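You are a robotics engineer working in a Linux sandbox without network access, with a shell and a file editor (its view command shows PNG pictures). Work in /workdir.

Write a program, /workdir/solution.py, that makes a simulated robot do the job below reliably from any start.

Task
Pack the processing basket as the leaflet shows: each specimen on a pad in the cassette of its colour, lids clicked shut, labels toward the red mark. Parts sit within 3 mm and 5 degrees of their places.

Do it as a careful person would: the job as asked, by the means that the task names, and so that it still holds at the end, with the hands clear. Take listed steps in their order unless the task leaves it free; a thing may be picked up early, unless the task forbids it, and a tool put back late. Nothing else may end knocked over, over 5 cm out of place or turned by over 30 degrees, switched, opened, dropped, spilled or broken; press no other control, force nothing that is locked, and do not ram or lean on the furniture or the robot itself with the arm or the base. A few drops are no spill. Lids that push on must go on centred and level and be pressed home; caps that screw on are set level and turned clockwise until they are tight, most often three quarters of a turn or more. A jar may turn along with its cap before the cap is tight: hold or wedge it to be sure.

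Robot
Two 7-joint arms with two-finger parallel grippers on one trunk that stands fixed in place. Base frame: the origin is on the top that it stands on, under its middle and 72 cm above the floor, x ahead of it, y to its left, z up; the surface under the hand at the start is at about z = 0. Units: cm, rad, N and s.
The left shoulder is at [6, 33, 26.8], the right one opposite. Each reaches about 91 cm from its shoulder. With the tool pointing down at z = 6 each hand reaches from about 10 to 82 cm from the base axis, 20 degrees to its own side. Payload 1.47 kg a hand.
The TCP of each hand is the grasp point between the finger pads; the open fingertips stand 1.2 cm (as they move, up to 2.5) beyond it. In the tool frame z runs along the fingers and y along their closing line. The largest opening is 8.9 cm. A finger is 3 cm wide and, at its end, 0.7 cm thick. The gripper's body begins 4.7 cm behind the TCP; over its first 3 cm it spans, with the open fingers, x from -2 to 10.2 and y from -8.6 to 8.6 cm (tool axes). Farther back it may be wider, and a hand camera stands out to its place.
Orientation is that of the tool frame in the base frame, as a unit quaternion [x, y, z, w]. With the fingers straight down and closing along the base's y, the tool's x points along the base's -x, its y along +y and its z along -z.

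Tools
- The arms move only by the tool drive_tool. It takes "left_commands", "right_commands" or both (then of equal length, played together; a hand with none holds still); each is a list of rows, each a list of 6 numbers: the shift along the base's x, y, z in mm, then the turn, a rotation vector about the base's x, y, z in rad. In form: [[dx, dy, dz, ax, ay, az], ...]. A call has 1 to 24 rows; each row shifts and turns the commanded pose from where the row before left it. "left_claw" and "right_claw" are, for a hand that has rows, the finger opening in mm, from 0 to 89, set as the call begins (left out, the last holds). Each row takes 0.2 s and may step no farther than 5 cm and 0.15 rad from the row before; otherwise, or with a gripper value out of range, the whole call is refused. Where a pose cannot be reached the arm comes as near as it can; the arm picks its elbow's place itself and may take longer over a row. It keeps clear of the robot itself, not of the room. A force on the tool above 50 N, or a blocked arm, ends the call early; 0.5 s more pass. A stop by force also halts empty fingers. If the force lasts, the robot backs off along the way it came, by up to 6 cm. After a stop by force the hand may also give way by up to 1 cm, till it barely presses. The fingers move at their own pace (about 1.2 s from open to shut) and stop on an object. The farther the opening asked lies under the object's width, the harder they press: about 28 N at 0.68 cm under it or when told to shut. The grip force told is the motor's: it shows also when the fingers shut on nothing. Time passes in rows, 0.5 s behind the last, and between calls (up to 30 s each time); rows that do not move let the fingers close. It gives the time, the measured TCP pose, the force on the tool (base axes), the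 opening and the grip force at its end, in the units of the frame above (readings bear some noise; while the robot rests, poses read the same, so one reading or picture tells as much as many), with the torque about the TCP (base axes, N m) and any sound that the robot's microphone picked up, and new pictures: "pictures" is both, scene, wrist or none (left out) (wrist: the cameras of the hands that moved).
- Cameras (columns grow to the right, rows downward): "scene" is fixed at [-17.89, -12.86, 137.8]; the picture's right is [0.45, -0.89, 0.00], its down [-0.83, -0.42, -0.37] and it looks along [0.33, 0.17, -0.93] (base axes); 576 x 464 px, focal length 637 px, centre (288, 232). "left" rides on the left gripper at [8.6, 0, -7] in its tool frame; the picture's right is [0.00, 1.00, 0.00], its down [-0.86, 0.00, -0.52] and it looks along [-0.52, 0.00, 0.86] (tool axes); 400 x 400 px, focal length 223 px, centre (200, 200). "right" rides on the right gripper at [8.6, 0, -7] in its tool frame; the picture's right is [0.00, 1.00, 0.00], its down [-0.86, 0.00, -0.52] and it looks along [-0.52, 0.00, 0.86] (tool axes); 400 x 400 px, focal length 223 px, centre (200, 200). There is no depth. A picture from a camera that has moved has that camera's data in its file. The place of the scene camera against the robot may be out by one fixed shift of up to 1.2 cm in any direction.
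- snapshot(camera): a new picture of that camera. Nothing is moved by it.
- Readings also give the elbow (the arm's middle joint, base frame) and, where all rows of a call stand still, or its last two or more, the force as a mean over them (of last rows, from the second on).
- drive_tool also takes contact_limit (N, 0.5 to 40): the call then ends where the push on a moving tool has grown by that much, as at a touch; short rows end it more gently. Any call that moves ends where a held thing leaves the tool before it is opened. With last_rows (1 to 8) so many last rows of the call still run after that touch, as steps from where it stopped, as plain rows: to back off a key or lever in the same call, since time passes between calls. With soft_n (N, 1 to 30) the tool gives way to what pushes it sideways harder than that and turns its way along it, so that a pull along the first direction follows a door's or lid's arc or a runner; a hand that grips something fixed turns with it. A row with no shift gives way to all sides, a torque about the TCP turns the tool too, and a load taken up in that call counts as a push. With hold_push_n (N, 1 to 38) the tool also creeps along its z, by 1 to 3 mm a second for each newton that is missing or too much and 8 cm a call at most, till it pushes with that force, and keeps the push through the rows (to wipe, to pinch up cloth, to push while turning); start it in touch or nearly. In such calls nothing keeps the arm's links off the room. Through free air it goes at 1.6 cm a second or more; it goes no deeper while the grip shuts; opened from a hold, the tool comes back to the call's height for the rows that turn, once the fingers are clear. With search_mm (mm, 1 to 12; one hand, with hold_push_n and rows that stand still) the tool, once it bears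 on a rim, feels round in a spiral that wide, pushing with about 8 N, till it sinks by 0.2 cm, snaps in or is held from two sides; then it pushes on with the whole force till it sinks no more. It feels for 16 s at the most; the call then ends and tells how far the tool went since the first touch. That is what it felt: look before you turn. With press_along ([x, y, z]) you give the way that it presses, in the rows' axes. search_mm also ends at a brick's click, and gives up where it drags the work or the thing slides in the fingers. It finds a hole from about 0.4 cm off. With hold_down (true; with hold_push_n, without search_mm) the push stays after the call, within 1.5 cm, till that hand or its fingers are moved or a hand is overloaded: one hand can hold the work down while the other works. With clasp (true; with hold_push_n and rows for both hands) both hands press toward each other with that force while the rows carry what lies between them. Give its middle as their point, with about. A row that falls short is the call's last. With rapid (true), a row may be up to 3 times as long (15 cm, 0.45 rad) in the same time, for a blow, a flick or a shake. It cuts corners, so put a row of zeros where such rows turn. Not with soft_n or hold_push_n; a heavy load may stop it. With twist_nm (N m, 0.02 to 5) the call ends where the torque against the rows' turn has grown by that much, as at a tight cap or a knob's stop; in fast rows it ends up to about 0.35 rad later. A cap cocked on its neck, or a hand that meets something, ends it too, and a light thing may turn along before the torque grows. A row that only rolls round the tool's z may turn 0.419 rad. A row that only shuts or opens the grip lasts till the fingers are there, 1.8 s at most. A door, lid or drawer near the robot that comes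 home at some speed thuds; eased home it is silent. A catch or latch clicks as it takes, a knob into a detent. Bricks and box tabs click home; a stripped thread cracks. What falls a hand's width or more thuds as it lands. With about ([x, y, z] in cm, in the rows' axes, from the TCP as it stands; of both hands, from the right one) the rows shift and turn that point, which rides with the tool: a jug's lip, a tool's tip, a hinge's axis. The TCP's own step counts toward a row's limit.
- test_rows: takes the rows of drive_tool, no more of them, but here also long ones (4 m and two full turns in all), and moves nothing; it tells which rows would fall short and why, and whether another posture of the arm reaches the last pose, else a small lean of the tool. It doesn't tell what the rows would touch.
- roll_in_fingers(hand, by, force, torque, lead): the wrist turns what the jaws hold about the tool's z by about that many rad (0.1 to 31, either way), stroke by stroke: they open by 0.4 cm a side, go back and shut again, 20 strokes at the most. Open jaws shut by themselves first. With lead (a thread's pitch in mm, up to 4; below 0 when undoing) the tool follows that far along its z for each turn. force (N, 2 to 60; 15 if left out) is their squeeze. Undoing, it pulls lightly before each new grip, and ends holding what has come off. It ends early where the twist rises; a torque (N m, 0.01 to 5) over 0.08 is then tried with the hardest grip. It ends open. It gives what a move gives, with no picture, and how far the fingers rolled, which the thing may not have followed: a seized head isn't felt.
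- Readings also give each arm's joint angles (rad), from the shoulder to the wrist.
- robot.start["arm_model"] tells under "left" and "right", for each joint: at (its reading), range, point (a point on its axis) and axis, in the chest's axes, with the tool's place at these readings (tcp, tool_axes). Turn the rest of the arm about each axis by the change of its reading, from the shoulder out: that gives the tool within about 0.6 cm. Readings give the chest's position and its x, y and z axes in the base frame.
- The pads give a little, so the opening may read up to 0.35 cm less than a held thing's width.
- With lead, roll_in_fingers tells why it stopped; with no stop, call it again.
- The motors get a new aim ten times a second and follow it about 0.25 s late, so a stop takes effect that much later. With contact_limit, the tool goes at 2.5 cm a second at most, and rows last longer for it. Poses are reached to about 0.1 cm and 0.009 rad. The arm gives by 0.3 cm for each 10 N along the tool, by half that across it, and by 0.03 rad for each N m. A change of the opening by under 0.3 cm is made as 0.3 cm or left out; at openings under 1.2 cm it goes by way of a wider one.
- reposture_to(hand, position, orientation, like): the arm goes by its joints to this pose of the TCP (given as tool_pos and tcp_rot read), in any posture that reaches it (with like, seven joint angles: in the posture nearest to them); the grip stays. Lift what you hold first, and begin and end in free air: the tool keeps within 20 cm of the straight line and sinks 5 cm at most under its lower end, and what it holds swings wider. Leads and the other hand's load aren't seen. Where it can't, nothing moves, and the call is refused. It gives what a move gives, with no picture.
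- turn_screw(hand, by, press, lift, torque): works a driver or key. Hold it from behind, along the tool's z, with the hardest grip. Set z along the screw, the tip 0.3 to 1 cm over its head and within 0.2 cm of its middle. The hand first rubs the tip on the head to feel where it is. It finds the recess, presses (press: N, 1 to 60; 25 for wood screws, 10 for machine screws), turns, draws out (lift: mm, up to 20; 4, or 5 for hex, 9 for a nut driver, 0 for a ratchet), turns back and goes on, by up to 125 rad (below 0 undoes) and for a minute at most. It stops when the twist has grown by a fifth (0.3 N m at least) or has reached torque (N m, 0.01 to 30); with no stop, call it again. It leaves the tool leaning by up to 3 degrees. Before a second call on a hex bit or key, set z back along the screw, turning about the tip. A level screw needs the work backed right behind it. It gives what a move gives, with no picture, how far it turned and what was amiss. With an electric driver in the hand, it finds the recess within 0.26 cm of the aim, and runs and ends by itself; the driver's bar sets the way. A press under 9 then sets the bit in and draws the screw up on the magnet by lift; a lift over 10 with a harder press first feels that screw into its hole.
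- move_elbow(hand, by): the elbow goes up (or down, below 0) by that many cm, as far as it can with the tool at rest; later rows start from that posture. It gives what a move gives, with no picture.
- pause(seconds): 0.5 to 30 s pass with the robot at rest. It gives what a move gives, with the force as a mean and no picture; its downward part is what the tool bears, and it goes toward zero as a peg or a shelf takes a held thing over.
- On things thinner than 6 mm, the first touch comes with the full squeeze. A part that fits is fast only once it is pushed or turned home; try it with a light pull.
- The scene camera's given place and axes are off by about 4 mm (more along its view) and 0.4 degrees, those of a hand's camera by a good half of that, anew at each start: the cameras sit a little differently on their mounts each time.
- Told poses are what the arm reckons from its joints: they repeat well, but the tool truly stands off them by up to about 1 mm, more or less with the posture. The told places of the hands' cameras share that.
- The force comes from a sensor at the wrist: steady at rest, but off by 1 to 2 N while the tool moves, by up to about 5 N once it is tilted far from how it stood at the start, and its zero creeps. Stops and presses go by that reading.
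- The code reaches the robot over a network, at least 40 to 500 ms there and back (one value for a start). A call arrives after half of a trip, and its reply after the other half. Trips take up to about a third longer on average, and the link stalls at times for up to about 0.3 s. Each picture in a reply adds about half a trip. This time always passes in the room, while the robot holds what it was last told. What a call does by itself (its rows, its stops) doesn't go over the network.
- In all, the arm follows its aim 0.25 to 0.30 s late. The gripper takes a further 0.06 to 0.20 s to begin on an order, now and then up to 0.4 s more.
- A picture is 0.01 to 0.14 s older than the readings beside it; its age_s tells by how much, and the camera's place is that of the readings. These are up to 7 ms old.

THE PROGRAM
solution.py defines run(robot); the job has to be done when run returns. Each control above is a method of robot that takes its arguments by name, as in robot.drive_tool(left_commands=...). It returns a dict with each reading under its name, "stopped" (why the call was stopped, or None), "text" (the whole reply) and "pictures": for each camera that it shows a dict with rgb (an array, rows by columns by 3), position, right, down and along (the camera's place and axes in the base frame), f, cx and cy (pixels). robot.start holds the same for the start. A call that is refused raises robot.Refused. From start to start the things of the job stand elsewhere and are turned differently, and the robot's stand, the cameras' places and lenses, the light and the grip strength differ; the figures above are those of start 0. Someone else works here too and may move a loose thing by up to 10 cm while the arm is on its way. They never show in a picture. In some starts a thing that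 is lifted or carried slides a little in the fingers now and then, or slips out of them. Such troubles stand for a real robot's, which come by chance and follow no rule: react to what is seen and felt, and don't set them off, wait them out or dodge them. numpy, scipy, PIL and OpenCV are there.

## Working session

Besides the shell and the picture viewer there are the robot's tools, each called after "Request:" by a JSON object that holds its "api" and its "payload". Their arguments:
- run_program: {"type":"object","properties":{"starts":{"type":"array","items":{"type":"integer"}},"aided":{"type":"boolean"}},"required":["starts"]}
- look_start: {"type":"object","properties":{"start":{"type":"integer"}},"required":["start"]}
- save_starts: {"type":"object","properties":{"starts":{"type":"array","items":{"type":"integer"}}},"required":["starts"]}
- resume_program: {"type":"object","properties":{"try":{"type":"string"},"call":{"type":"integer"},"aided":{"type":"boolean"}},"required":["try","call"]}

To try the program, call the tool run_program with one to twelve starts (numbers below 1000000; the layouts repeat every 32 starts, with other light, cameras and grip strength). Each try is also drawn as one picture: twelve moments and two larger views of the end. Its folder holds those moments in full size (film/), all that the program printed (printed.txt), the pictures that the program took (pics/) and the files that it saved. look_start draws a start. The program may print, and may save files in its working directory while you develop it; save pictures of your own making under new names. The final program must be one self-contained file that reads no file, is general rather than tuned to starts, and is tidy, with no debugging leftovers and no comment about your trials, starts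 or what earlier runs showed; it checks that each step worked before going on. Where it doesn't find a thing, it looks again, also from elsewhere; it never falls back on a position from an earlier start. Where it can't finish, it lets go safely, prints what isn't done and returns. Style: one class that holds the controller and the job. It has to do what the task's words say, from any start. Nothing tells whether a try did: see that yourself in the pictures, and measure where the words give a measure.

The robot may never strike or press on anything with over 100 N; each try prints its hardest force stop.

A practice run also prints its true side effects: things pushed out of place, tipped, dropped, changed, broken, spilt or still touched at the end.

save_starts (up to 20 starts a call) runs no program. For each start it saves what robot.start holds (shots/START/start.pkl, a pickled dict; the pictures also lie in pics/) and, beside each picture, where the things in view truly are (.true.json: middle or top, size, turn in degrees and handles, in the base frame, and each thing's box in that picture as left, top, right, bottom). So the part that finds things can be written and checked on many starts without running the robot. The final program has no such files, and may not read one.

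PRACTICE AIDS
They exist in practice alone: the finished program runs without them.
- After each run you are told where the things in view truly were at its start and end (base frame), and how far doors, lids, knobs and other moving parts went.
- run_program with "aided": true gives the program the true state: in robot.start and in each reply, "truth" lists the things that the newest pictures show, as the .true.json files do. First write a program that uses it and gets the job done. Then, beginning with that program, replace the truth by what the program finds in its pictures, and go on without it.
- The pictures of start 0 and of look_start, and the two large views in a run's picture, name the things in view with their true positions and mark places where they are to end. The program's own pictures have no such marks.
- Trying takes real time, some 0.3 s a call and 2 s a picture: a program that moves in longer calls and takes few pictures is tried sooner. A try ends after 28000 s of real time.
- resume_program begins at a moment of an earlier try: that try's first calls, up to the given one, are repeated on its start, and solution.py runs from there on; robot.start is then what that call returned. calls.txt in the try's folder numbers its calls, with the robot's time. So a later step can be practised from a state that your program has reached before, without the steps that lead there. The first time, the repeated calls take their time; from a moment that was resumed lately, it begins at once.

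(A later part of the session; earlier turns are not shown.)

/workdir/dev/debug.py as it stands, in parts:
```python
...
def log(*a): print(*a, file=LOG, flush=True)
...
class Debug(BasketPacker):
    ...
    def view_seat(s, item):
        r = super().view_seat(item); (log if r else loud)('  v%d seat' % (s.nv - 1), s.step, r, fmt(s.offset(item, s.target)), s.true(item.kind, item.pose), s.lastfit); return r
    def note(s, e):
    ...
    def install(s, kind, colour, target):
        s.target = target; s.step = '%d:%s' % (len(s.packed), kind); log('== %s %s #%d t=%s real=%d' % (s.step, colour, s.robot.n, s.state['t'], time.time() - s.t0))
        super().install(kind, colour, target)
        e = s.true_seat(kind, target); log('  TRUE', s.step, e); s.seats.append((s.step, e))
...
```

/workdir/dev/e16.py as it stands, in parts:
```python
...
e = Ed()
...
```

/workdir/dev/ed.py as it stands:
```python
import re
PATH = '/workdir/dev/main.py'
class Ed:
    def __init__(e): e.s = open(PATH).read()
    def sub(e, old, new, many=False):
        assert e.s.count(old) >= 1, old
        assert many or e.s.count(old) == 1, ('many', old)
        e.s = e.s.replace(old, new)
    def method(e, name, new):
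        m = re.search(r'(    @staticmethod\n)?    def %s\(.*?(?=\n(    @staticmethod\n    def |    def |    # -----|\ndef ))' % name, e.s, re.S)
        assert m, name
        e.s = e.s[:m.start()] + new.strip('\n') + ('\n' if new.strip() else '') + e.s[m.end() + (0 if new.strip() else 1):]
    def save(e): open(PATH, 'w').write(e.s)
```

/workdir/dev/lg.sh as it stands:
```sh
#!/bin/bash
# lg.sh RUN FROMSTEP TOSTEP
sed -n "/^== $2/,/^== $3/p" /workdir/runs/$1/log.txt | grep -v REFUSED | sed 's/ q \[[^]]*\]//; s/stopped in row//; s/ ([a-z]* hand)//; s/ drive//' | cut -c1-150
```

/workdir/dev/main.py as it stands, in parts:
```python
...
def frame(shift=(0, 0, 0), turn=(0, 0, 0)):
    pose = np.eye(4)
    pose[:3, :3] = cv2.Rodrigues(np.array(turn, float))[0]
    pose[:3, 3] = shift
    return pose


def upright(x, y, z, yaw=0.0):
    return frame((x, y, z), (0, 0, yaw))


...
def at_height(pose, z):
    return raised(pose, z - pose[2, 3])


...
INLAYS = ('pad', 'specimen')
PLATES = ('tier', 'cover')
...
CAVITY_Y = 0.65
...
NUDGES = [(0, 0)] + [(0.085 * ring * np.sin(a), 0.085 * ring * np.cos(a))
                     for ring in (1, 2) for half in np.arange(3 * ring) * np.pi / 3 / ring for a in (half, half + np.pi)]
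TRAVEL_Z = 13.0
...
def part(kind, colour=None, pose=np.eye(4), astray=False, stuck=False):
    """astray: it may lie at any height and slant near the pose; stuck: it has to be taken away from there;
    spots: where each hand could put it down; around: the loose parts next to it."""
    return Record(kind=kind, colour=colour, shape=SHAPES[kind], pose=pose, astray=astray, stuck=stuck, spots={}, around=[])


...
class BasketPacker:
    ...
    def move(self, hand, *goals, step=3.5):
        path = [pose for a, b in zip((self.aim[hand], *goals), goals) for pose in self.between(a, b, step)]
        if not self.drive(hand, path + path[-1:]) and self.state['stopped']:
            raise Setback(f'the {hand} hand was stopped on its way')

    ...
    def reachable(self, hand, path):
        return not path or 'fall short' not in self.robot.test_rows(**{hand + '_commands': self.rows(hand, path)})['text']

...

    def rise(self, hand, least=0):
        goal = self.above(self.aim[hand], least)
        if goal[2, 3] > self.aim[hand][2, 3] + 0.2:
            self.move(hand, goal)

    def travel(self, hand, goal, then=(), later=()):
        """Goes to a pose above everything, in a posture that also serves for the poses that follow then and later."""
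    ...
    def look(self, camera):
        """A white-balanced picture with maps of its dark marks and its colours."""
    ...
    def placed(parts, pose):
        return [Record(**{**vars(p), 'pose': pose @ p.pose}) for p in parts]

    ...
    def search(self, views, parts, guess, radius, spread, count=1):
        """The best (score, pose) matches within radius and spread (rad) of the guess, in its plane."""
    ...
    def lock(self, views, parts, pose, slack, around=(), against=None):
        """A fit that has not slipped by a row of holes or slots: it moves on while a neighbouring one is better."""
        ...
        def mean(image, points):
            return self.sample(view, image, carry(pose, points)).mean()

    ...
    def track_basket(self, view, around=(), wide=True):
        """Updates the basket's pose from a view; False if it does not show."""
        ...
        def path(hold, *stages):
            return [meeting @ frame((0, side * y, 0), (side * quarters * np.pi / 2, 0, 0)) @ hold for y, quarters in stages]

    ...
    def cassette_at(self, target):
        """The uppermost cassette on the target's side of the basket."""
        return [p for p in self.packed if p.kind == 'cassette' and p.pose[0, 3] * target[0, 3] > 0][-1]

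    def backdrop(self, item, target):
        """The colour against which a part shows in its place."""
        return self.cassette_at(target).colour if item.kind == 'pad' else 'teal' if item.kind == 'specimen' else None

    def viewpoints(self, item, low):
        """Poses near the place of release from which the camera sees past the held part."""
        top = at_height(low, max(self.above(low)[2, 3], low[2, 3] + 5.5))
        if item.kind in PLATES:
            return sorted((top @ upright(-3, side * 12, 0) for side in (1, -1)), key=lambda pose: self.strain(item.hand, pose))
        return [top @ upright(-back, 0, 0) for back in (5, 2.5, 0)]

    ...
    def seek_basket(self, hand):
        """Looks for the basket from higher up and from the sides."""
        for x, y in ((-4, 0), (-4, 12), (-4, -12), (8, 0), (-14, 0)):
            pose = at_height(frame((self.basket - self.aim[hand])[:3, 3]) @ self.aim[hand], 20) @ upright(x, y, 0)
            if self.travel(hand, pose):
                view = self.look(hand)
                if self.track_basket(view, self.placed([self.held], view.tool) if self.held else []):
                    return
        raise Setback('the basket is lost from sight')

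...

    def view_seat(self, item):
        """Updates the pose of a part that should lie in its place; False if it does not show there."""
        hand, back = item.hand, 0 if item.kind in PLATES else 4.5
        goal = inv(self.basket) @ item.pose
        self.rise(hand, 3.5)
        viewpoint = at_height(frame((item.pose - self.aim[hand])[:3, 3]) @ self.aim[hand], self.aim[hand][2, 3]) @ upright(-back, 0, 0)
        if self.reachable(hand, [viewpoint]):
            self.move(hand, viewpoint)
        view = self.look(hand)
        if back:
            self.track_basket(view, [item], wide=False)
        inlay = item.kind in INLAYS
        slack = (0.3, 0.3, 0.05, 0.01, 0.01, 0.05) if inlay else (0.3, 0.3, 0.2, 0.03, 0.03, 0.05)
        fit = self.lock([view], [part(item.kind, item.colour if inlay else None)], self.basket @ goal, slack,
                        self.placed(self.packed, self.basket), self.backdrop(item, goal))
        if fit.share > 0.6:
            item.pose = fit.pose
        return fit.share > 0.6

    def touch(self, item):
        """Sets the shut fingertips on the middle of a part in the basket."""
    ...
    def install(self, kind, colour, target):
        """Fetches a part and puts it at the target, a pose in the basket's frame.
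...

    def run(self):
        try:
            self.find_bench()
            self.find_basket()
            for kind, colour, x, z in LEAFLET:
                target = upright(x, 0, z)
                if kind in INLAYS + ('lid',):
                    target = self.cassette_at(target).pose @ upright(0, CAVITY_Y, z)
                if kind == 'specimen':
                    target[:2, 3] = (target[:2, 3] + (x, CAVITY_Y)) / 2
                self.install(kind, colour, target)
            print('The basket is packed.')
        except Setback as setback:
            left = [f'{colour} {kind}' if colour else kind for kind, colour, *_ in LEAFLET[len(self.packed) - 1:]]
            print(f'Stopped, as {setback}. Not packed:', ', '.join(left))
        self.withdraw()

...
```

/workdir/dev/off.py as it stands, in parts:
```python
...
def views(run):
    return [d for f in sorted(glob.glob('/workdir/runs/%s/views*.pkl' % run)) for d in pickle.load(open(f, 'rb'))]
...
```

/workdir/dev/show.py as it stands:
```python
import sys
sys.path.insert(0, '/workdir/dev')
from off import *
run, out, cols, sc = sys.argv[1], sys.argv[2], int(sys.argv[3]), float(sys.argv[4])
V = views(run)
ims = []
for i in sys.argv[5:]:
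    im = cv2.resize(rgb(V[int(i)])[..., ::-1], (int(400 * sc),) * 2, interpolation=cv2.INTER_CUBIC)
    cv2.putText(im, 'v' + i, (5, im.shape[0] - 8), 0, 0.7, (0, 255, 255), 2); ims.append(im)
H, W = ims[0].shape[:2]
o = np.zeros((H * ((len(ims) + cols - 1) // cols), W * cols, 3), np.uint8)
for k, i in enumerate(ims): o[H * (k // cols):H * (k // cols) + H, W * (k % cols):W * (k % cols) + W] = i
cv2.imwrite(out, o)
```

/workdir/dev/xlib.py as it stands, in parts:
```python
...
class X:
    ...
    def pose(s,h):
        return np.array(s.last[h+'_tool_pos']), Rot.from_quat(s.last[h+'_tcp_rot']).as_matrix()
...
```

```bash
cd /workdir; for r in 45 32 71 52 53 55 59 60 61 62 63 42; do echo "--- $r"; grep "^\*" runs/029_start$r/log.txt | grep -v "calls\|around\|refused\|lower 9" | cut -c1-150 | head -40; done
```

```text
--- 45
*   v37 hold 5:specimen [0.38 -0.02 -0.25 y-0.1 t7.8] err [ 0.13 -0.05  0.24] yaw -0.4 tilt 0 (18/20)
*   slide #162 5:specimen [-0.18 0.07 0.00 y-0.0 t0.0] [-0.14  0.03 -0.02  0.    0.  ]
* SETBACK #387 v72 11:cassette the place of the cassette is out of reach
*   set aside #397 11:cassette [20.12 30.58 0.40 y-79.4 t0.2] 
*   v72 spots 11:cassette left 7 ['[41.53 26.14 0.00 y7.4 t0.0]'] 20s
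*   lower 18:cover True 22 [-0.01 -0.14  0.04]
--- 32
*   lower 18:cover True 12 [-0.05 -0.06  0.01]
--- 71
*   close_on failed #433 13:pad (88/88)
*   close_on failed #442 13:pad (88/88)
*   v83 spots 13:pad right 5 ['[38.00 -0.04 0.00 y-89.4 t0.0]'] 9s
*   hover #448 13:pad right (1, 0) cost 5.1 [20.88 -17.52 14.00 y-89.4 t11.5] [ 0.8 -0.7  0.1  2.9 -0.1  1.1 -0.7] 17s
*   set aside #464 13:pad [38.01 0.01 0.08 y-89.3 t0.1] 
--- 52
*   lower 18:cover True 10 [-0.11  0.02  0.04]
--- 53
*   press #90 2:cassette False
*   v89 hold 14:specimen [0.04 0.00 0.25 y0.1 t7.4] err [ 0.12  0.13 -0.26] yaw -0.5 tilt 0 (19/22)
*   slide #498 14:specimen [0.01 -0.25 0.00 y0.0 t0.0] [ 0.08 -0.4   0.08  0.    0.  ]
--- 55
*   v29 spots 4:pad right 8 ['[46.98 -22.65 0.00 y-4.1 t0.0]'] 19s
*   hover #135 4:pad right (0, 0) cost 3.6 [21.43 -35.41 14.00 y178.6 t11.5] [ 1.  -0.4 -0.9  2.6  2.8 -1.  -2.7] 55s
*   set aside #157 4:pad [46.95 -22.63 -0.03 y-4.0 t0.1] 
*   lower 18:cover True 13 [-0.1  -0.07  0.04]
--- 59
* SETBACK #453 v81 13:pad the pad left the fingers
*   v82 examine 13:pad [26.01 -16.49 12.87 y-55.0 t0.5] -> [30.44 -20.76 1.39 y-56.4 t0.0]  err [ 0.04 -0.06 -0.21] yaw -0.4 tilt 180 8s
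*   slide #540 15:specimen [0.11 -0.15 0.00 y-0.0 t0.0] [ 0.1  -0.02  0.08  0.    0.  ]
--- 60
*   close_on failed #30 1:cassette (50/100)
* SETBACK #111 v28 3:pad the pad left the fingers
*   v29 examine 3:pad [20.33 3.24 10.44 y-90.8 t0.7] -> [11.25 -2.67 0.00 y-21.1 t0.0]  err [0.05 0.03 0.  ] yaw -0.1 tilt 180 34s
* SETBACK #352 v72 10:cassette the cassette left the fingers
*   v79 examine 10:cassette [32.14 23.82 10.18 y93.1 t0.3] -> [27.20 25.05 0.40 y-60.4 t0.0] UPTURNED err [-0.    0.05 -0.25] yaw 0.6 tilt 176 104s
*   v80 spots 10:cassette right 5 ['[42.27 1.49 0.00 y44.0 t0.0]'] 23s
*   v81 spots 10:cassette left 8 ['[38.73 10.20 0.00 y-91.0 t0.0]'] 8s
*   hover #381 10:cassette left (1, 0) cost 4.5 [27.20 25.05 13.00 y119.6 t0.0] [ 0.4 -0.8 -0.   3.  -0.   1.  -0.7] 39s
*   set aside #413 10:cassette [42.31 1.52 0.53 y43.8 t0.1] 
* SETBACK #471 v94 11:cassette the cassette left the fingers
*   v95 examine 11:cassette [30.34 24.44 10.06 y-164.0 t0.2] -> [31.37 21.95 2.27 y-169.6 t32.6]  err [-0.08  0.06  0.09] yaw 0.4 tilt 33 22s
*   v96 spots 11:cassette left 7 ['[39.98 7.84 0.00 y-91.0 t0.0]'] 8s
*   v97 spots 11:cassette right 6 ['[42.25 1.58 0.00 y44.0 t0.0]'] 31s
*   hover #528 11:cassette left (1, 0) cost 6.3 [30.14 21.71 13.15 y10.4 t1.7] [ 0.5 -0.6 -0.   2.8  0.   0.9 -2.5] 154s
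*   set aside #539 11:cassette [38.54 1.15 14.61 y54.4 t34.2] ASTRAY
*   v101 examine 11:cassette [38.54 1.15 14.61 y54.4 t34.2] -> [33.85 -2.20 0.00 y106.3 t0.0]  err [-0.05  0.   -0.05] yaw 0.3 tilt 0 13s
* SETBACK #595 v109 12:pad the pad left the fingers
*   v110 examine 12:pad [22.46 1.59 11.55 y-110.6 t0.6] -> [24.15 3.28 5.41 y-92.0 t19.7]  err [ 0.11 -0.03 -0.1 ] yaw -0.0 tilt 18 26s
*   slide #608 12:pad [-0.02 -1.30 0.79 y-1.2 t19.6] [ 0.01 -1.12  0.93 -1.   18.  ]
*   v112 seat 12:pad False [-0.01 -0.01 -0.02 y-0.1 t0.0] err [ 1.27  0.04 -0.87] yaw 1.1 tilt 19 (7/30)
*   v114 examine 12:pad [25.37 3.24 4.63 y-90.9 t0.1] -> [24.11 3.25 5.50 y-92.7 t20.7]  err [ 0.08  0.05 -0.02] yaw -0.7 tilt 19 7s
*   slide #623 12:pad [0.00 -1.27 0.84 y-1.9 t20.6] [ 0.11 -1.12  0.93 -1.   19.  ]
*   v115 seat 12:pad False [0.01 0.00 0.02 y-0.0 t0.0] err [ 1.28  0.03 -0.85] yaw 1.2 tilt 19 (9/32)
*   v117 examine 12:pad [25.38 3.23 4.65 y-90.8 t0.0] -> [24.17 3.23 5.35 y-92.2 t20.0]  err [ 0.14  0.03 -0.17] yaw -0.2 tilt 19 6s
*   slide #637 12:pad [0.03 -1.21 0.71 y-1.4 t19.9] [ 0.11 -1.12  0.93 -1.   19.  ]
*   v118 seat 12:pad False [-0.01 -0.04 -0.02 y0.0 t0.0] err [ 1.28  0.04 -0.87] yaw 1.2 tilt 19 (7/29)
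*   v120 examine 12:pad [25.38 3.24 4.63 y-90.8 t0.0] -> [24.30 3.25 6.67 y-91.3 t0.0]  err [0.2  0.05 1.17] yaw 0.7 tilt 19 7s
* SETBACK #651 v121 12:pad the pad does not sit in its place
*   v122 examine 12:pad [24.30 3.25 6.67 y-91.3 t0.0] -> [24.15 3.32 5.33 y-92.1 t18.5]  err [ 0.11  0.12 -0.19] yaw -0.1 tilt 19 8s
*   hover FAILED #655 12:pad [24.15 3.32 5.33 y-92.1 t18.5] 0s
*   v124 examine 12:pad [24.15 3.32 5.33 y-92.1 t18.5] -> [24.14 3.26 5.39 y-92.1 t19.2]  err [ 0.1   0.06 -0.12] yaw -0.1 tilt 19 10s
*   v125 spots 12:pad right 8 ['[40.88 0.08 0.00 y-91.1 t0.0]'] 10s
*   hover #664 12:pad right (0, 1) cost 5.6 [23.46 3.46 15.59 y178.3 t3.9] [ 1.1 -0.1  0.1  2.4 -0.1  0.9  1.2] 17s
*   set aside #682 12:pad [40.92 0.07 -0.05 y88.8 t0.1] 
*   lower 18:cover True 16 [-0.06  0.01  0.02]
--- 61
* SETBACK #332 v65 10:cassette the cassette left the fingers
*   v66 examine 10:cassette [36.71 13.16 11.41 y154.1 t0.3] -> [37.24 14.87 0.83 y154.0 t9.5]  err [ 0.05 -0.07  0.07] yaw -1.0 tilt 10 27s
*   v67 spots 10:cassette left 7 ['[41.40 5.33 0.00 y-41.7 t0.0]'] 10s
*   lower 10:cassette True 9 [ 0.06 -0.07  0.07]
--- 62
--- 63
* SETBACK #103 v25 3:pad the pad left the fingers
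*   v26 examine 3:pad [29.04 -45.99 11.32 y-60.0 t0.3] -> [24.48 -51.60 0.51 y-45.8 t11.8]  err [-0.03  0.06 -0.1 ] yaw -0.8 tilt 170 31s
*   v27 spots 3:pad right 8 ['[46.83 -40.57 0.00 y-6.8 t0.0]'] 14s
*   hover #116 3:pad right (0, -1) cost 4.6 [26.48 -51.97 13.66 y-134.6 t7.6] [-0.7 -0.4 -0.   2.7 -0.   1.  -1.5] 25s
*   set aside #132 3:pad [46.85 -40.59 -0.07 y-6.8 t0.2] 
* SETBACK #184 v37 4:pad the pad left the fingers
*   v38 examine 4:pad [34.62 -3.70 12.56 y144.8 t0.2] -> [44.41 -2.08 -0.04 y-123.1 t4.1]   30s
*   v39 spots 4:pad right 6 ['[46.73 -11.23 0.00 y-96.7 t0.0]'] 12s
*   hover #198 4:pad right (0, 1) cost 4.4 [43.72 -0.55 13.35 y-33.0 t4.1] [ 0.7  0.3  0.   2.  -0.   1.  -1.8] 21s
*   set aside #214 4:pad [46.78 -11.24 0.10 y-96.9 t0.3] 
*   v51 hold 5:specimen [0.31 -0.03 -0.16 y-0.1 t7.7] err [0.05 0.02 0.23] yaw -5.3 tilt 0 (18/20)
* SETBACK #522 v95 13:pad the pad left the fingers
*   v96 examine 13:pad [34.45 -33.55 11.95 y-43.9 t0.3] -> [39.83 -31.05 0.86 y-101.9 t5.8]  err [ 0.05 -0.05 -0.14] yaw 0.1 tilt 176 21s
*   v97 spots 13:pad right 8 ['[45.71 -12.31 0.00 y-96.7 t0.0]'] 9s
* SETBACK #662 v122 17:lid the lid left the fingers
*   v123 examine 17:lid [36.83 -9.34 11.39 y-74.9 t0.5] -> [39.04 -15.65 0.37 y-82.0 t10.3]  err [-0.06  0.   -0.13] yaw 0.0 tilt 11 10s
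*   v124 spots 17:lid right 6 ['[47.61 -5.43 0.00 y-96.7 t0.0]'] 13s
*   hover #671 17:lid right (1, 1) cost 6.1 [39.47 -16.41 13.17 y-82.0 t1.9] [ 0.4 -0.2  0.   2.5  0.   0.8 -1.3] 20s
*   set aside #687 17:lid [47.57 -5.40 0.01 y-96.7 t0.2] 
--- 42
```

```bash
cd /workdir && python3 - <<'EOF'
import glob,re,numpy as np,collections
np.set_printoptions(precision=3,suppress=True)
R=collections.defaultdict(list)
for f in sorted(glob.glob('runs/02[789]_*/log.txt')):
    for l in open(f):
        m=re.match(r'  TRUE (\d+):(\w+) \[(.*)\]',l)
        if m: R[m[2]].append((np.array(m[3].split(),float),f.split('/')[1],m[1]))
for k,v in R.items():
    a=np.array([x[0] for x in v]); d=np.hypot(a[:,0],a[:,1])
    print(k,len(a),'mean',a[:,:3].mean(0),'sd',a[:,:3].std(0),'d pct',np.percentile(d,(50,90,99,100)),'yaw',abs(a[:,3]).max(),[(v[i][1],v[i][2],round(d[i],2)) for i in np.argsort(-d)[:4]])
EOF
grep -E "TRUE|seat " runs/029_start60/log.txt | sed -n 19,42p | cut -c1-150; grep -E "TRUE|seat " runs/029_start52/log.txt | sed -n 19,32p | cut -c1-150
```

```text
cassette 137 mean [-0.01  -0.007  0.05 ] sd [0.059 0.077 0.   ] d pct [0.081 0.148 0.213 0.219] yaw 1.0 [('029_start53', '10', np.float64(0.22)), ('029_start52', '11', np.float64(0.21)), ('029_start53', '11', np.float64(0.21)), ('027_start83', '11', np.float64(0.18))]
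pad 134 mean [-0.018 -0.016  0.031] sd [0.073 0.088 0.009] d pct [0.097 0.167 0.236 0.262] yaw 2.0 [('029_start52', '13', np.float64(0.26)), ('029_start63', '13', np.float64(0.24)), ('029_start53', '13', np.float64(0.23)), ('029_start32', '12', np.float64(0.22))]
specimen 134 mean [ 0.006 -0.     0.026] sd [0.077 0.09  0.05 ] d pct [0.099 0.184 0.225 0.281] yaw 0.0 [('029_start60', '14', np.float64(0.28)), ('029_start62', '14', np.float64(0.23)), ('029_start60', '15', np.float64(0.22)), ('029_start32', '14', np.float64(0.21))]
lid 51 mean [ 0.001 -0.012  0.131] sd [0.079 0.082 0.046] d pct [0.098 0.179 0.247 0.281] yaw 1.0 [('029_start63', '17', np.float64(0.28)), ('028_start48', '16', np.float64(0.21)), ('027_start73', '17', np.float64(0.18)), ('027_start73', '8', np.float64(0.18))]
tier 34 mean [-0.015 -0.004 -0.1  ] sd [0.062 0.064 0.   ] d pct [0.099 0.104 0.144 0.144] yaw 1.0 [('029_start32', '9', np.float64(0.14)), ('029_start63', '9', np.float64(0.14)), ('029_start59', '9', np.float64(0.1)), ('027_start69', '9', np.float64(0.1))]
cover 33 mean [ 0.003  0.01  -0.1  ] sd [0.064 0.059 0.   ] d pct [0.098 0.135 0.145 0.146] yaw 1.0 [('027_start65', '18', np.float64(0.15)), ('027_start83', '18', np.float64(0.14)), ('028_start34', '18', np.float64(0.14)), ('027_start76', '18', np.float64(0.14))]
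  v90 seat 10:cassette True [-0.00 -0.03 0.13 y0.3 t0.4] err [ 0.05 -0.02  0.14] yaw -0.1 tilt 0 (60/60)
  TRUE 10:cassette [-0.    0.13  0.05  0.    0.  ]
  v106 seat 11:cassette True [0.05 -0.08 0.04 y0.0 t0.2] err [-0.03  0.03  0.15] yaw -0.0 tilt 0 (60/60)
  TRUE 11:cassette [0.1  0.07 0.05 0.   0.  ]
  v111 seat 12:pad True [-0.02 -1.30 0.79 y-1.2 t19.6] err [ 0.04 -0.02 -0.1 ] yaw -0.1 tilt 18 (44/44)
*   v112 seat 12:pad False [-0.01 -0.01 -0.02 y-0.1 t0.0] err [ 1.27  0.04 -0.87] yaw 1.1 tilt 19 (7/30)
*   v115 seat 12:pad False [0.01 0.00 0.02 y-0.0 t0.0] err [ 1.28  0.03 -0.85] yaw 1.2 tilt 19 (9/32)
*   v118 seat 12:pad False [-0.01 -0.04 -0.02 y0.0 t0.0] err [ 1.28  0.04 -0.87] yaw 1.2 tilt 19 (7/29)
  v132 seat 12:pad True [0.02 0.03 -0.02 y0.2 t0.1] err [ 0.13 -0.    0.04] yaw 0.2 tilt 0 (34/34)
  TRUE 12:pad [0.09 0.08 0.03 0.   0.  ]
  v137 seat 13:pad True [-0.09 0.01 0.01 y0.6 t0.0] err [ 0.08 -0.07  0.01] yaw -0.6 tilt 0 (23/23)
  TRUE 13:pad [-0.01  0.02  0.03  1.    0.  ]
  v143 seat 14:specimen True [-0.08 0.09 0.00 y-0.0 t0.0] err [ 0.02  0.04 -0.03] yaw 0.0 tilt 0 (26/26)
  TRUE 14:specimen [-0.02  0.28  0.08  0.    0.  ]
  v149 seat 15:specimen True [0.11 0.02 0.00 y0.0 t0.0] err [ 0.02  0.01 -0.02] yaw -0.2 tilt 0 (26/26)
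  TRUE 15:specimen [0.19 0.12 0.08 0.   0.  ]
  v154 seat 16:lid True [-0.03 -0.02 0.09 y-0.1 t0.0] err [0.18 8.21 2.64] yaw -0.0 tilt 0 (60/60)
  TRUE 16:lid None
  v159 seat 17:lid True [-0.08 0.01 0.09 y-0.0 t0.3] err [ 0.02  0.04 -0.05] yaw -0.4 tilt 0 (60/60)
  TRUE 17:lid [-0.01  0.12  0.2   0.    0.  ]
  v165 seat 18:cover True [0.02 -0.08 -0.04 y0.0 t0.1] err [0.01 0.05 0.09] yaw 0.2 tilt 0 (162/162)
  TRUE 18:cover [-0.   0.1 -0.1  0.   0. ]
  v71 seat 10:cassette True [-0.01 0.03 0.10 y-0.1 t0.3] err [0.02 0.1  0.1 ] yaw -0.2 tilt 0 (60/60)
  TRUE 10:cassette [0.1  0.05 0.05 1.   0.  ]
  v78 seat 11:cassette True [0.01 0.09 0.02 y-0.1 t0.3] err [0.07 0.05 0.06] yaw -0.4 tilt 0 (60/60)
  TRUE 11:cassette [0.1  0.19 0.05 1.   0.  ]
  v83 seat 12:pad True [0.01 0.05 -0.00 y0.3 t0.1] err [-0.06  0.   -0.04] yaw -0.2 tilt 0 (34/34)
  TRUE 12:pad [0.05 0.07 0.03 1.   0.  ]
  v88 seat 13:pad True [0.02 0.01 0.04 y-0.1 t0.1] err [0.05 0.13 0.06] yaw 0.4 tilt 0 (27/34)
  TRUE 13:pad [0.19 0.18 0.03 0.   0.  ]
  v94 seat 14:specimen True [-0.01 -0.02 0.00 y-0.0 t0.0] err [ 0.05  0.12 -0.04] yaw 0.4 tilt 0 (26/26)
  TRUE 14:specimen [ 0.02 -0.07  0.08  0.    0.  ]
  v100 seat 15:specimen True [0.04 -0.06 0.00 y-0.0 t0.0] err [ 0.07  0.08 -0.05] yaw 0.3 tilt 0 (26/26)
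  TRUE 15:specimen [ 0.07 -0.01  0.08  0.    0.  ]
  v105 seat 16:lid True [-0.05 0.05 0.10 y0.1 t0.5] err [0.15 0.11 2.63] yaw 0.4 tilt 0 (60/60)
  TRUE 16:lid None
```

```bash
cd /workdir && grep -A14 "hover #528" runs/029_start60/log.txt | cut -c1-330; echo; grep -B8 -A8 "SETBACK #387" runs/029_start45/log.txt | cut -c1-200; grep -h "lower 18" runs/02[789]_*/log.txt | awk '{print $(NF>6?($1=="*"?5:4):4)}' | tr '\n' ' '
```

```text
*   hover #528 11:cassette left (1, 0) cost 6.3 [30.14 21.71 13.15 y10.4 t1.7] [ 0.5 -0.6 -0.   2.8  0.   0.9 -2.5] 154s
  v99 both [31.37 21.97 2.26 y-169.5 t32.5] err [-0.08  0.08  0.07] yaw 0.5 tilt 33 (120/120)
  #534 drive left t 845.6 [29.89, 21.75, 4.14] F [0.4, 0.1, -0.2] w 7.47 19.5 q [ 0.5 -0.3 -0.   3.   0.   0.5 -2.5]   
  #538 repos left t 855.1 [39.44, 2.41, 16.45] F [0.3, -0.2, -0.4] w 6.84 0.0 q [ 0.5  0.   0.2  2.2 -0.   0.9  1.7] thud stopped (left hand): the held thing left the tool 
*   set aside #539 11:cassette [38.54 1.15 14.61 y54.4 t34.2] ASTRAY
  v100 detect cassette orange 10.75 ['[33.66 -2.26 0.40 y-73.0 t0.0]']
  v101 both [33.31 -2.36 0.11 y-73.7 t0.9] err [-0.6  -0.15  0.06] yaw -179.7 tilt 0 (71/120)
  v101 both [33.85 -2.20 0.09 y106.3 t0.3] err [-0.05  0.    0.04] yaw 0.3 tilt 0 (120/120)
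  v100 detect pad teal 9.7 []
  v100 detect specimen blue 8.9 []
  v100 detect specimen orange 8.9 []
  v100 detect lid None 10.1 []
  v100 detect cover None 16.4 []
  around [] 0s
*   v101 examine 11:cassette [38.54 1.15 14.61 y54.4 t34.2] -> [33.85 -2.20 0.00 y106.3 t0.0]  err [-0.05  0.   -0.05] yaw 0.3 tilt 0 13s

*   refused #359 11:cassette False
  hover #370 11:cassette left (0, 0) cost 0.0 [20.89 30.76 13.00 y-172.6 t0.0] [ 0.9 -0.5 -0.5  2.8  2.8 -0.9 -2.4] 45s
  v70 inspect 11:cassette True [20.21 30.53 0.40 y-79.2 t0.0] err [ 0.01  0.03 -0.05] yaw -0.2 tilt 0 (35/50)
  v71 both [20.22 30.53 0.50 y-79.2 t0.5] err [0.02 0.03 0.05] yaw -0.2 tilt 0 (100/100)
  #377 drive left t 571.9 [20.21, 30.55, 3.29] F [-0.3, -0.3, 0.4] w 5.19 26.2 q [ 1.  -0.2 -0.7  2.9  2.9 -0.4 -2.4]   
  #383 test left hand would fall short: row 2 (row 2: joint 1, 7 at its end (1 is at the shoulder); short by 2.5 cm and 0.0 rad; another posture of the arm reache
  #385 test left hand would fall short: row 2 (row 2: joint 1, 7 at its end (1 is at the shoulder); short by 2.4 cm and 0.0 rad; another posture of the arm reache
  #387 test left hand would fall short: row 2 (row 2: joint 1, 7 at its end (1 is at the shoulder); short by 2.4 cm and 0.0 rad; another posture of the arm reache
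* SETBACK #387 v72 11:cassette the place of the cassette is out of reach
  #394 drive left t 603.5 [20.12, 30.59, 3.29] F [-0.2, -0.4, 0.4] w 5.19 25.4 q [ 1.  -0.2 -0.7  2.9  2.9 -0.4 -2.4]  stopped in row 8 (left hand): TOUCH 
  #395 drive left t 604.6 [20.12, 30.58, 3.29] F [0.1, -0.2, 0.3] w 5.19 26.1 q [ 1.  -0.2 -0.7  2.9  2.9 -0.4 -2.4]  stopped in row 2 (left hand): TOUCH 
  #396 drive left t 606.0 [20.2, 30.52, 3.26] F [-0.1, 0.1, 0.0] w 5.88 0.0 q [ 1.  -0.2 -0.7  2.9  2.9 -0.4 -2.4]   
*   set aside #397 11:cassette [20.12 30.58 0.40 y-79.4 t0.2] 
*   v72 spots 11:cassette left 7 ['[41.53 26.14 0.00 y7.4 t0.0]'] 20s
  hover #412 11:cassette left (0, 0) cost 0.0 [20.15 30.56 13.01 y-169.4 t0.2] [-0.2 -0.5  0.2  2.8 -3.  -0.8 -3. ] 47s
  v73 inspect 11:cassette True [20.20 30.50 0.40 y-79.0 t0.0] err [ 0.    0.   -0.05] yaw -0.0 tilt 0 (40/50)
  v74 both [20.18 30.49 0.39 y-79.1 t0.4] err [-0.01 -0.01 -0.06] yaw -0.1 tilt 0 (100/100)
62 18 7 16 6 9 7 8 6 6 6 6 6 8 6 6 8 8 8 7 6 12 6 22 10 6 13 6 16 8 6 6 8 
```

```bash
cd /workdir && python3 - <<'EOF'
import glob,re,numpy as np,collections
np.set_printoptions(precision=3,suppress=True)
R=collections.defaultdict(list)
for f in sorted(glob.glob('runs/02[789]_*/log.txt')):
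    for l in open(f):
        m=re.search(r'v\d+ seat (\d+):(\w+) True \[(\S+) (\S+) (\S+) y(\S+)',l)
        if m: est=np.array(m.groups()[2:],float)
        m=re.match(r'  TRUE (\d+):(\w+) \[(.*)\]',l)
        if m and m[2] in('tier','cover','cassette'): R[m[2],int(m[1])>9].append(np.r_[est[:2],np.array(m[3].split(),float)[:2],est[3]])
for k,v in R.items():
    a=np.array(v); e=a[:,:2].ravel(); t=a[:,2:4].ravel()
    print(k,len(a),'est sd',a[:,:2].std(0),'max',abs(a[:,:2]).max(0),'true sd',a[:,2:4].std(0),'slope',round(e@t/(e@e),2),'resid',(t-e).std().round(3),'yaw sd',a[:,4].std().round(2))
EOF
python3 dev/show.py 029_start59 /tmp/a.png 3 1.2 80 84 87
```

```text
('cassette', False) 71 est sd [0.039 0.049] max [0.08 0.09] true sd [0.052 0.063] slope 0.83 resid 0.044 yaw sd 0.14
('tier', False) 34 est sd [0.034 0.04 ] max [0.09 0.13] true sd [0.062 0.064] slope 0.29 resid 0.068 yaw sd 0.13
('cassette', True) 66 est sd [0.038 0.049] max [0.12 0.14] true sd [0.065 0.089] slope 0.41 resid 0.079 yaw sd 0.22
('cover', True) 33 est sd [0.058 0.057] max [0.13 0.14] true sd [0.064 0.059] slope -0.14 resid 0.09 yaw sd 0.14
```

View /tmp/a.png

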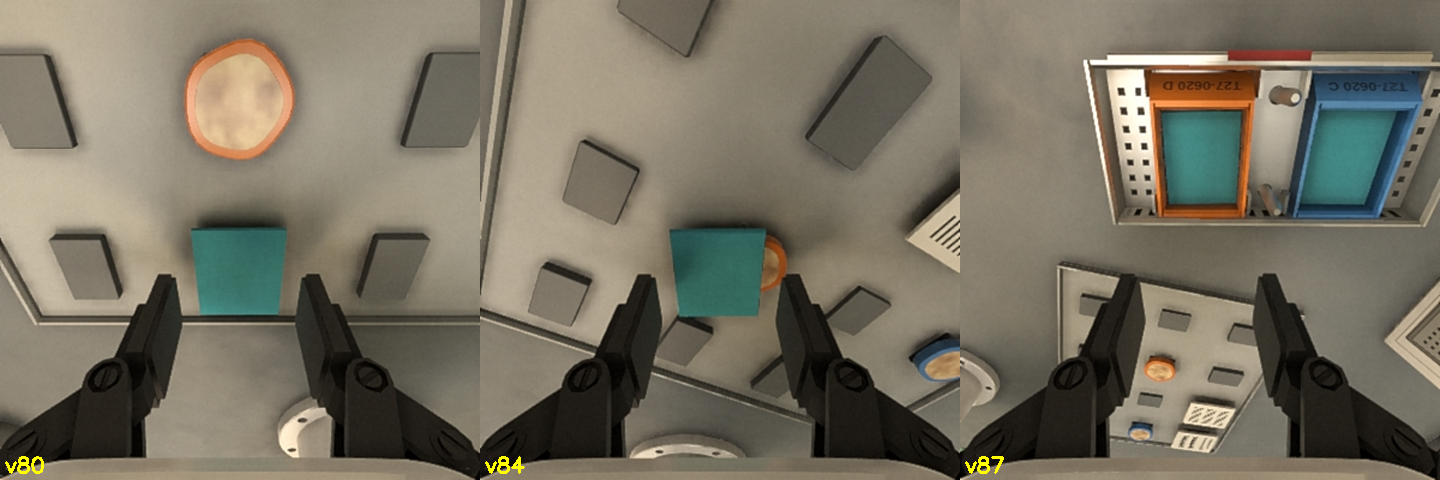

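```bash
cd /workdir && cat > dev/bias.py <<'EOF'
import sys; sys.path.insert(0,'/workdir/dev')
from off import *
import re, collections, os
np.set_printoptions(precision=3,suppress=True)
R=collections.defaultdict(list); Z=collections.defaultdict(list)
for run in sorted(os.listdir('/workdir/runs')):
    if run[:3] not in sys.argv[1:]: continue
    V=views(run); step='0'; last=''
    for l in open('/workdir/runs/%s/log.txt'%run):
        if l.startswith('=='): step=l.split()[1]
        m=re.search(r'v(\d+) seat \S+ True \[\S+ \S+ (\S+)',l)
        if m: Z[step].append(float(m[2]))
        m=re.search(r'v(\d+) basket True \[(\S+) (\S+) .*err \[(.*?)\]',l)
        if m:
            d=V[int(m[1])]; e=np.array(m[4].split(),float)[:2]; u=np.array([float(m[2]),float(m[3])])-np.array(d['pic']['position'])[:2]; n=norm(u); u/=n
            if norm(e)<0.5: R[int(step.split(':')[0]),step,d['held'] is not None].append(np.r_[e@u,u[0]*e[1]-u[1]*e[0],e,n,d['pic']['position'][2],d['hand']=='left'])
for k,v in sorted(R.items()):
    a=np.array(v); print(k[1:],len(a),'along/across',a[:,:2].mean(0),a[:,:2].std(0),'xy',a[:,2:4].mean(0),a[:,2:4].std(0),a[:,4:].mean(0).round(1))
print({k:round(float(np.median(v)),2) for k,v in Z.items()})
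EOF
python3 dev/bias.py 027 028 029
```

```text
('0', False) 287 along/across [ 0.066 -0.024] [0.188 0.157] xy [0.    0.003] [0.181 0.18 ] [ 8.6 20.   0.5]
('1:cassette', False) 36 along/across [ 0.003 -0.013] [0.043 0.032] xy [ 0.009 -0.004] [0.04  0.037] [ 5.7 20.1  1. ]
('1:cassette', True) 36 along/across [-0.001 -0.012] [0.045 0.037] xy [0.01 0.  ] [0.045 0.038] [ 5.4 20.   1. ]
('2:cassette', False) 36 along/across [ 0.019 -0.005] [0.036 0.058] xy [0.005 0.004] [0.049 0.051] [ 5.8 20.1  0.9]
('2:cassette', True) 35 along/across [0.009 0.005] [0.037 0.05 ] xy [0.005 0.004] [0.045 0.044] [ 5.4 20.   0.9]
('3:pad', False) 34 along/across [ 0.004 -0.002] [0.082 0.056] xy [-0.011 -0.01 ] [0.074 0.066] [ 5.7 20.   0.2]
('3:pad', True) 46 along/across [0.003 0.016] [0.067 0.056] xy [-0.014 -0.02 ] [0.064 0.056] [ 8.  21.7  0.3]
('4:pad', False) 34 along/across [-0.001 -0.001] [0.053 0.069] xy [-0.012  0.004] [0.058 0.064] [ 5.7 20.   0.1]
('4:pad', True) 34 along/across [ 0.023 -0.005] [0.05  0.067] xy [0.001 0.002] [0.056 0.067] [ 5.4 20.   0.1]
('5:specimen', False) 39 along/across [-0.007 -0.011] [0.048 0.046] xy [0.003 0.012] [0.044 0.05 ] [ 5.8 20.2  0.1]
('5:specimen', True) 34 along/across [-0.007 -0.009] [0.049 0.046] xy [-0.005  0.012] [0.047 0.048] [ 5.5 20.   0.1]
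('6:specimen', False) 36 along/across [0.014 0.002] [0.051 0.038] xy [0.003 0.006] [0.047 0.045] [ 5.4 20.1  0.1]
('6:specimen', True) 34 along/across [0.011 0.003] [0.045 0.04 ] xy [0.002 0.006] [0.044 0.043] [ 5.1 20.   0.1]
('7:lid', False) 34 along/across [-0.008  0.006] [0.049 0.045] xy [-0.001  0.003] [0.044 0.051] [ 5.7 20.   0.1]
('7:lid', True) 35 along/across [-0.014  0.   ] [0.051 0.042] xy [0.003 0.005] [0.046 0.049] [ 5.4 20.   0.1]
('8:lid', False) 34 along/across [-0.012 -0.008] [0.052 0.05 ] xy [0.    0.015] [0.044 0.057] [ 5.7 20.   0.1]
('8:lid', True) 35 along/across [-0.011 -0.004] [0.044 0.047] xy [-0.001  0.013] [0.041 0.05 ] [ 5.4 20.   0.1]
('9:tier', True) 34 along/across [ 0.008 -0.015] [0.069 0.057] xy [0.016 0.014] [0.06  0.065] [13.2 22.   1. ]
('10:cassette', False) 33 along/across [ 0.001 -0.012] [0.071 0.083] xy [0.029 0.01 ] [0.076 0.074] [ 5.7 19.9  1. ]
('10:cassette', True) 33 along/across [ 0.005 -0.011] [0.072 0.077] xy [0.022 0.017] [0.065 0.079] [ 5.5 20.1  1. ]
('11:cassette', False) 33 along/across [ 0.046 -0.02 ] [0.083 0.076] xy [ 0.036 -0.   ] [0.081 0.085] [ 5.8 19.9  1. ]
('11:cassette', True) 33 along/across [ 0.032 -0.011] [0.066 0.074] xy [0.031 0.01 ] [0.071 0.07 ] [ 5.4 20.   1. ]
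('12:pad', False) 37 along/across [0.032 0.008] [0.102 0.087] xy [ 0.031 -0.012] [0.103 0.087] [ 5.8 21.   0.1]
('12:pad', True) 33 along/across [ 0.014 -0.009] [0.095 0.081] xy [ 0.009 -0.014] [0.087 0.09 ] [ 5.6 20.9  0.1]
('13:pad', False) 33 along/across [0.024 0.002] [0.084 0.098] xy [0.026 0.005] [0.084 0.098] [ 5.6 20.9  0. ]
('13:pad', True) 33 along/across [ 0.04  -0.003] [0.081 0.094] xy [0.021 0.002] [0.089 0.093] [ 5.4 20.9  0. ]
('14:specimen', False) 34 along/across [-0.024 -0.028] [0.071 0.086] xy [0.029 0.012] [0.077 0.083] [ 5.7 21.   0.1]
('14:specimen', True) 33 along/across [-0.028 -0.024] [0.07  0.087] xy [0.03  0.007] [0.074 0.085] [ 5.4 20.9  0.1]
('15:specimen', False) 37 along/across [0.029 0.013] [0.084 0.08 ] xy [0.03  0.025] [0.079 0.081] [ 5.6 20.9  0.1]
('15:specimen', True) 33 along/across [0.034 0.006] [0.081 0.081] xy [0.029 0.025] [0.083 0.077] [ 5.4 21.   0.1]
('16:lid', False) 33 along/across [-0.011  0.012] [0.079 0.082] xy [0.032 0.028] [0.079 0.073] [ 5.7 20.8  0.1]
('16:lid', True) 33 along/across [-0.01   0.012] [0.077 0.084] xy [0.035 0.017] [0.078 0.076] [ 5.4 20.8  0.1]
('17:lid', False) 33 along/across [0.018 0.011] [0.086 0.079] xy [0.04  0.046] [0.078 0.066] [ 5.7 20.8  0. ]
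('17:lid', True) 33 along/across [0.024 0.01 ] [0.082 0.082] xy [0.042 0.046] [0.078 0.065] [ 5.3 20.8  0. ]
('18:cover', True) 33 along/across [0.001 0.01 ] [0.099 0.086] xy [0.053 0.053] [0.078 0.075] [13.2 22.7  1. ]
{'1:cassette': 0.09, '2:cassette': 0.04, '3:pad': 0.03, '4:pad': 0.0, '5:specimen': 0.0, '6:specimen': 0.0, '7:lid': 0.09, '8:lid': 0.1, '9:tier': 0.09, '10:cassette': 0.1, '11:cassette': 0.05, '12:pad': -0.01, '13:pad': 0.02, '14:specimen': 0.0, '15:specimen': 0.0, '16:lid': 0.09, '17:lid': 0.12, '18:cover': -0.02}
```

```bash
cd /workdir/dev && cp main.py main_v9.py && cat > e17.py <<'EOF'
from ed import Ed
e = Ed()
e.sub('''for ring in (1, 2) for half in np.arange(3 * ring) * np.pi / 3 / ring for a in (half, half + np.pi)]''',
      '''for ring in (1, 2, 3) for half in np.arange(3 * ring) * np.pi / 3 / ring
                     for a in (half, half + np.pi)]''')
e.method('view_seat', '''
    def view_seat(self, item):
        """Updates the pose of a part that should lie in its place; False if it does not show there.
        A plate hides the basket, so it is viewed from where the basket was."""
        hand, goal = item.hand, inv(self.basket) @ item.pose
        plate, inlay = item.kind in PLATES, item.kind in INLAYS
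        self.rise(hand, 3.5)
        viewpoint = at_height(self.viewpoints(item, self.centred(hand, item.pose))[0], self.aim[hand][2, 3] + 3 * plate)
        if self.reachable(hand, [viewpoint]):
            self.move(hand, viewpoint)
        view = self.look(hand)
        if not plate:
            self.track_basket(view, [item], wide=False)
        slack = (0.3, 0.3, 0.05, 0.01, 0.01, 0.05) if inlay else (0.3, 0.3, 0.2, 0.03, 0.03, 0.05)
        fit = self.lock([view], [part(item.kind, item.colour if inlay else None)], self.basket @ goal, slack,
                        self.placed(self.packed, self.basket), self.backdrop(item, goal))
        if fit.share > 0.6:
            item.pose = fit.pose
        return fit.share > 0.6
''')
e.sub('''            pose = at_height(frame((self.basket - self.aim[hand])[:3, 3]) @ self.aim[hand], 20) @ upright(x, y, 0)
            if self.travel(hand, pose):
''', '''            if self.travel(hand, at_height(self.centred(hand, self.basket), 20) @ upright(x, y, 0)):
''')
e.sub('''    def rise(self, hand, least=0):''', '''    def centred(self, hand, pose):
        """The tool, turned as it is, at the position of a pose."""
        return frame((pose - self.aim[hand])[:3, 3]) @ self.aim[hand]

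    def rise(self, hand, least=0):''')
e.sub('''                target = upright(x, 0, z)
                if kind in INLAYS + ('lid',):
                    target = self.cassette_at(target).pose @ upright(0, CAVITY_Y, z)
                if kind == 'specimen':
                    target[:2, 3] = (target[:2, 3] + (x, CAVITY_Y)) / 2
                self.install(kind, colour, target)
''', '''                self.install(kind, colour, self.target(kind, x, z))
''')
e.sub('''    def run(self):''', '''    def target(self, kind, x, z):
        """A place of the leaflet in the basket's frame, allowing for how the parts under it have come to sit."""
        place = upright(x, 0, z)
        if kind == 'cassette':
            return at_height([p for p in self.packed if p.kind in ('basket', 'tier')][-1].pose @ place, z)
        if kind not in PLATES:
            place = self.cassette_at(place).pose @ upright(0, CAVITY_Y, z)
        if kind == 'specimen':
            place[:2, 3] = (place[:2, 3] + (x, CAVITY_Y)) / 2
        return place

    def run(self):''')
e.save()
EOF
python3 e17.py && cd .. && sed -i 's/s\.target = target;/s.goal = target;/; s/s\.offset(item, s\.target)/s.offset(item, s.goal)/' dev/debug.py && grep -c "s\.goal" dev/debug.py; python3 dev/lint.py; dev/lg.sh 027_start65 18:cover 19 | head -70
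```

```text
2
never called __init__
unknown attrs set()
unused top []
long lines [821, 1235] lines 1452
== 18:cover None #589 t=887.9 real=1884
  v110 detect cover None 30 ['[33.47 27.58 0.51 y-83.4 t0.6]']
  #594 left t 899.3 [40.08, 29.85, 28.03] F [-0.7, 1.5, -0.6] w 2.72 0.0   
  hover #596 18:cover left (0, 0) cost 0.0 [33.34 27.56 13.05 y96.6 t0.6] [ 0.2 -0.5 -0.   2.8 -0.   0.8 -1.2] 10s
  v111 inspect 18:cover True [33.42 27.60 0.40 y-83.4 t0.0] err [ 0.02  0.   -0.  ] yaw 0.6 tilt 0 (201/201)
  v112 both [33.42 27.59 0.49 y-83.4 t0.3] err [ 0.01 -0.02  0.09] yaw 0.6 tilt 0 (351/351)
  #603 left t 911.8 [33.42, 27.65, 4.0] F [-0.4, 1.4, -0.4] w 1.4 19.4   
  v113 hold 18:cover [0.08 -0.03 -0.09 y-0.1 t0.2] err [ 0.   -0.04  0.1 ] yaw 0.5 tilt 0 (123/123)
  v113 basket True [23.96 0.88 0.01 y-28.0 t0.1] err [ 0.26  0.09 -0.04] yaw 0.0 tilt 0 (114/114)
  v114 hold 18:cover [0.04 0.00 -0.09 y-0.2 t0.2] err [ 0.08 -0.04  0.1 ] yaw -0.1 tilt 0 (122/122)
  #613 left t 925.7 [23.93, 0.9, 11.25] F [-0.8, 1.6, -1.3] w 1.4 19.4   6: TOUCH 
  #614 left t 927.0 [23.85, 0.91, 11.08] F [-1.7, 0.8, -0.7] w 1.4 19.3   3: TOUCH 
  #615 left t 928.1 [23.85, 0.91, 11.07] F [-1.4, 1.5, -0.2] w 1.4 19.0   3: TOUCH 
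  #618 left t 931.7 [23.83, 0.84, 11.14] F [-0.5, 1.4, -1.3] w 1.4 19.7   5: TOUCH 
  #619 left t 932.9 [23.8, 0.84, 11.1] F [-1.0, 1.5, -1.2] w 1.4 19.4   3: TOUCH 
  #621 left t 935.4 [23.94, 0.93, 11.14] F [-1.7, 0.5, -0.9] w 1.4 19.8   4: TOUCH 
  #622 left t 936.5 [23.94, 0.92, 11.14] F [-1.6, 1.0, -0.1] w 1.4 19.3   3: TOUCH 
  #625 left t 939.9 [23.94, 0.85, 11.25] F [-1.1, 1.7, -1.2] w 1.4 19.1   4: TOUCH 
  #626 left t 941.0 [23.92, 0.85, 11.2] F [-1.9, 1.5, -0.8] w 1.4 19.6   2: TOUCH 
  #628 left t 943.7 [23.92, 0.89, 11.12] F [-1.8, 1.0, -0.6] w 1.4 19.3   5: TOUCH 
  #629 left t 944.8 [23.91, 0.89, 11.11] F [-1.4, 1.1, -0.1] w 1.4 19.5   3: TOUCH 
  #632 left t 948.3 [23.95, 0.91, 11.18] F [-1.9, 1.5, -0.4] w 1.4 19.6   4: TOUCH 
  #633 left t 949.5 [23.96, 0.92, 11.19] F [-2.5, 1.4, -0.3] w 1.4 19.8   3: TOUCH 
  #635 left t 952.3 [23.82, 0.88, 11.0] F [-2.1, 1.0, -1.7] w 1.4 19.6   6: TOUCH 
  #636 left t 953.4 [23.85, 0.88, 11.06] F [-1.7, 1.6, -0.1] w 1.4 19.6   3: TOUCH 
  #638 left t 955.7 [23.82, 0.8, 11.19] F [-0.9, 1.3, -1.2] w 1.4 19.6   3: TOUCH 
  #639 left t 956.7 [23.84, 0.81, 11.11] F [-1.3, 1.9, -0.5] w 1.4 19.4   2: TOUCH 
  #643 left t 961.1 [24.04, 1.06, 11.32] F [-0.9, 1.8, 0.3] w 1.4 19.0   3: TOUCH 
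  #644 left t 962.4 [24.03, 1.09, 11.32] F [-0.9, 1.6, 0.4] w 1.4 19.2   3: TOUCH 
  #646 left t 965.2 [23.85, 0.77, 11.11] F [-1.7, 1.7, -0.1] w 1.4 18.9   6: TOUCH 
  #647 left t 966.3 [23.84, 0.78, 11.09] F [-1.7, 1.9, -0.4] w 1.4 19.2   2: TOUCH 
  #651 left t 970.7 [23.91, 1.06, 11.31] F [-0.7, 1.1, -0.1] w 1.4 19.2   3: TOUCH 
  #652 left t 971.8 [23.91, 1.06, 11.31] F [-0.9, 1.5, 0.3] w 1.4 19.3   3: TOUCH 
  #655 left t 975.4 [24.03, 0.72, 11.32] F [-0.5, 1.3, 0.1] w 1.4 19.8   4: TOUCH 
  #656 left t 976.6 [24.02, 0.73, 11.32] F [-0.8, 1.8, 0.4] w 1.4 19.4   3: TOUCH 
  #660 left t 981.5 [23.82, 1.05, 11.22] F [-1.4, 0.5, -0.6] w 1.4 19.4   5: TOUCH 
  #661 left t 982.9 [23.78, 0.98, 11.11] F [-3.1, -0.7, 0.8] w 1.4 19.5   4: TOUCH 
  #664 left t 986.1 [24.1, 0.77, 11.31] F [-1.0, 1.9, 0.6] w 1.4 19.3   3: TOUCH 
  #665 left t 987.3 [24.11, 0.76, 11.31] F [-0.8, 1.7, 0.5] w 1.4 19.1   3: TOUCH 
  #669 left t 993.8 [23.74, 0.88, 10.07] F [-1.2, 1.8, 0.5] w 1.4 19.7   13: TOUCH 
  #670 left t 995.0 [23.76, 0.86, 10.07] F [-1.0, 1.2, -0.1] w 1.4 19.4   3: TOUCH 
*   lower 18:cover True 62 [-0.17 -0.06 -0.04]
  #671 left t 996.6 [23.76, 0.86, 10.07] F [-1.0, 1.7, 0.3] w 2.04 0.0   
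  v115 seat 18:cover True [-0.12 -0.13 -0.02 y0.1 t0.3] err [-0.   -0.07  0.09] yaw 0.1 tilt 0 (162/162)
  TRUE 18:cover [ 0.04  0.14 -0.1   0.    0.  ]
* calls 677 refused 2 views 116 real 2199
```

```bash
cd /workdir && cat dev/main.py dev/debug.py > solution.py && python3 -c "import solution" && sed -n '821p;1235p' dev/main.py
```

```text
            matches = [(score, pose) for plane in planes for score, pose in self.search(views, alone, plane, 10, np.pi / 2, 3)
            return sorted((top @ upright(-3, side * 12, 0) for side in (1, -1)), key=lambda pose: self.strain(item.hand, pose))
```

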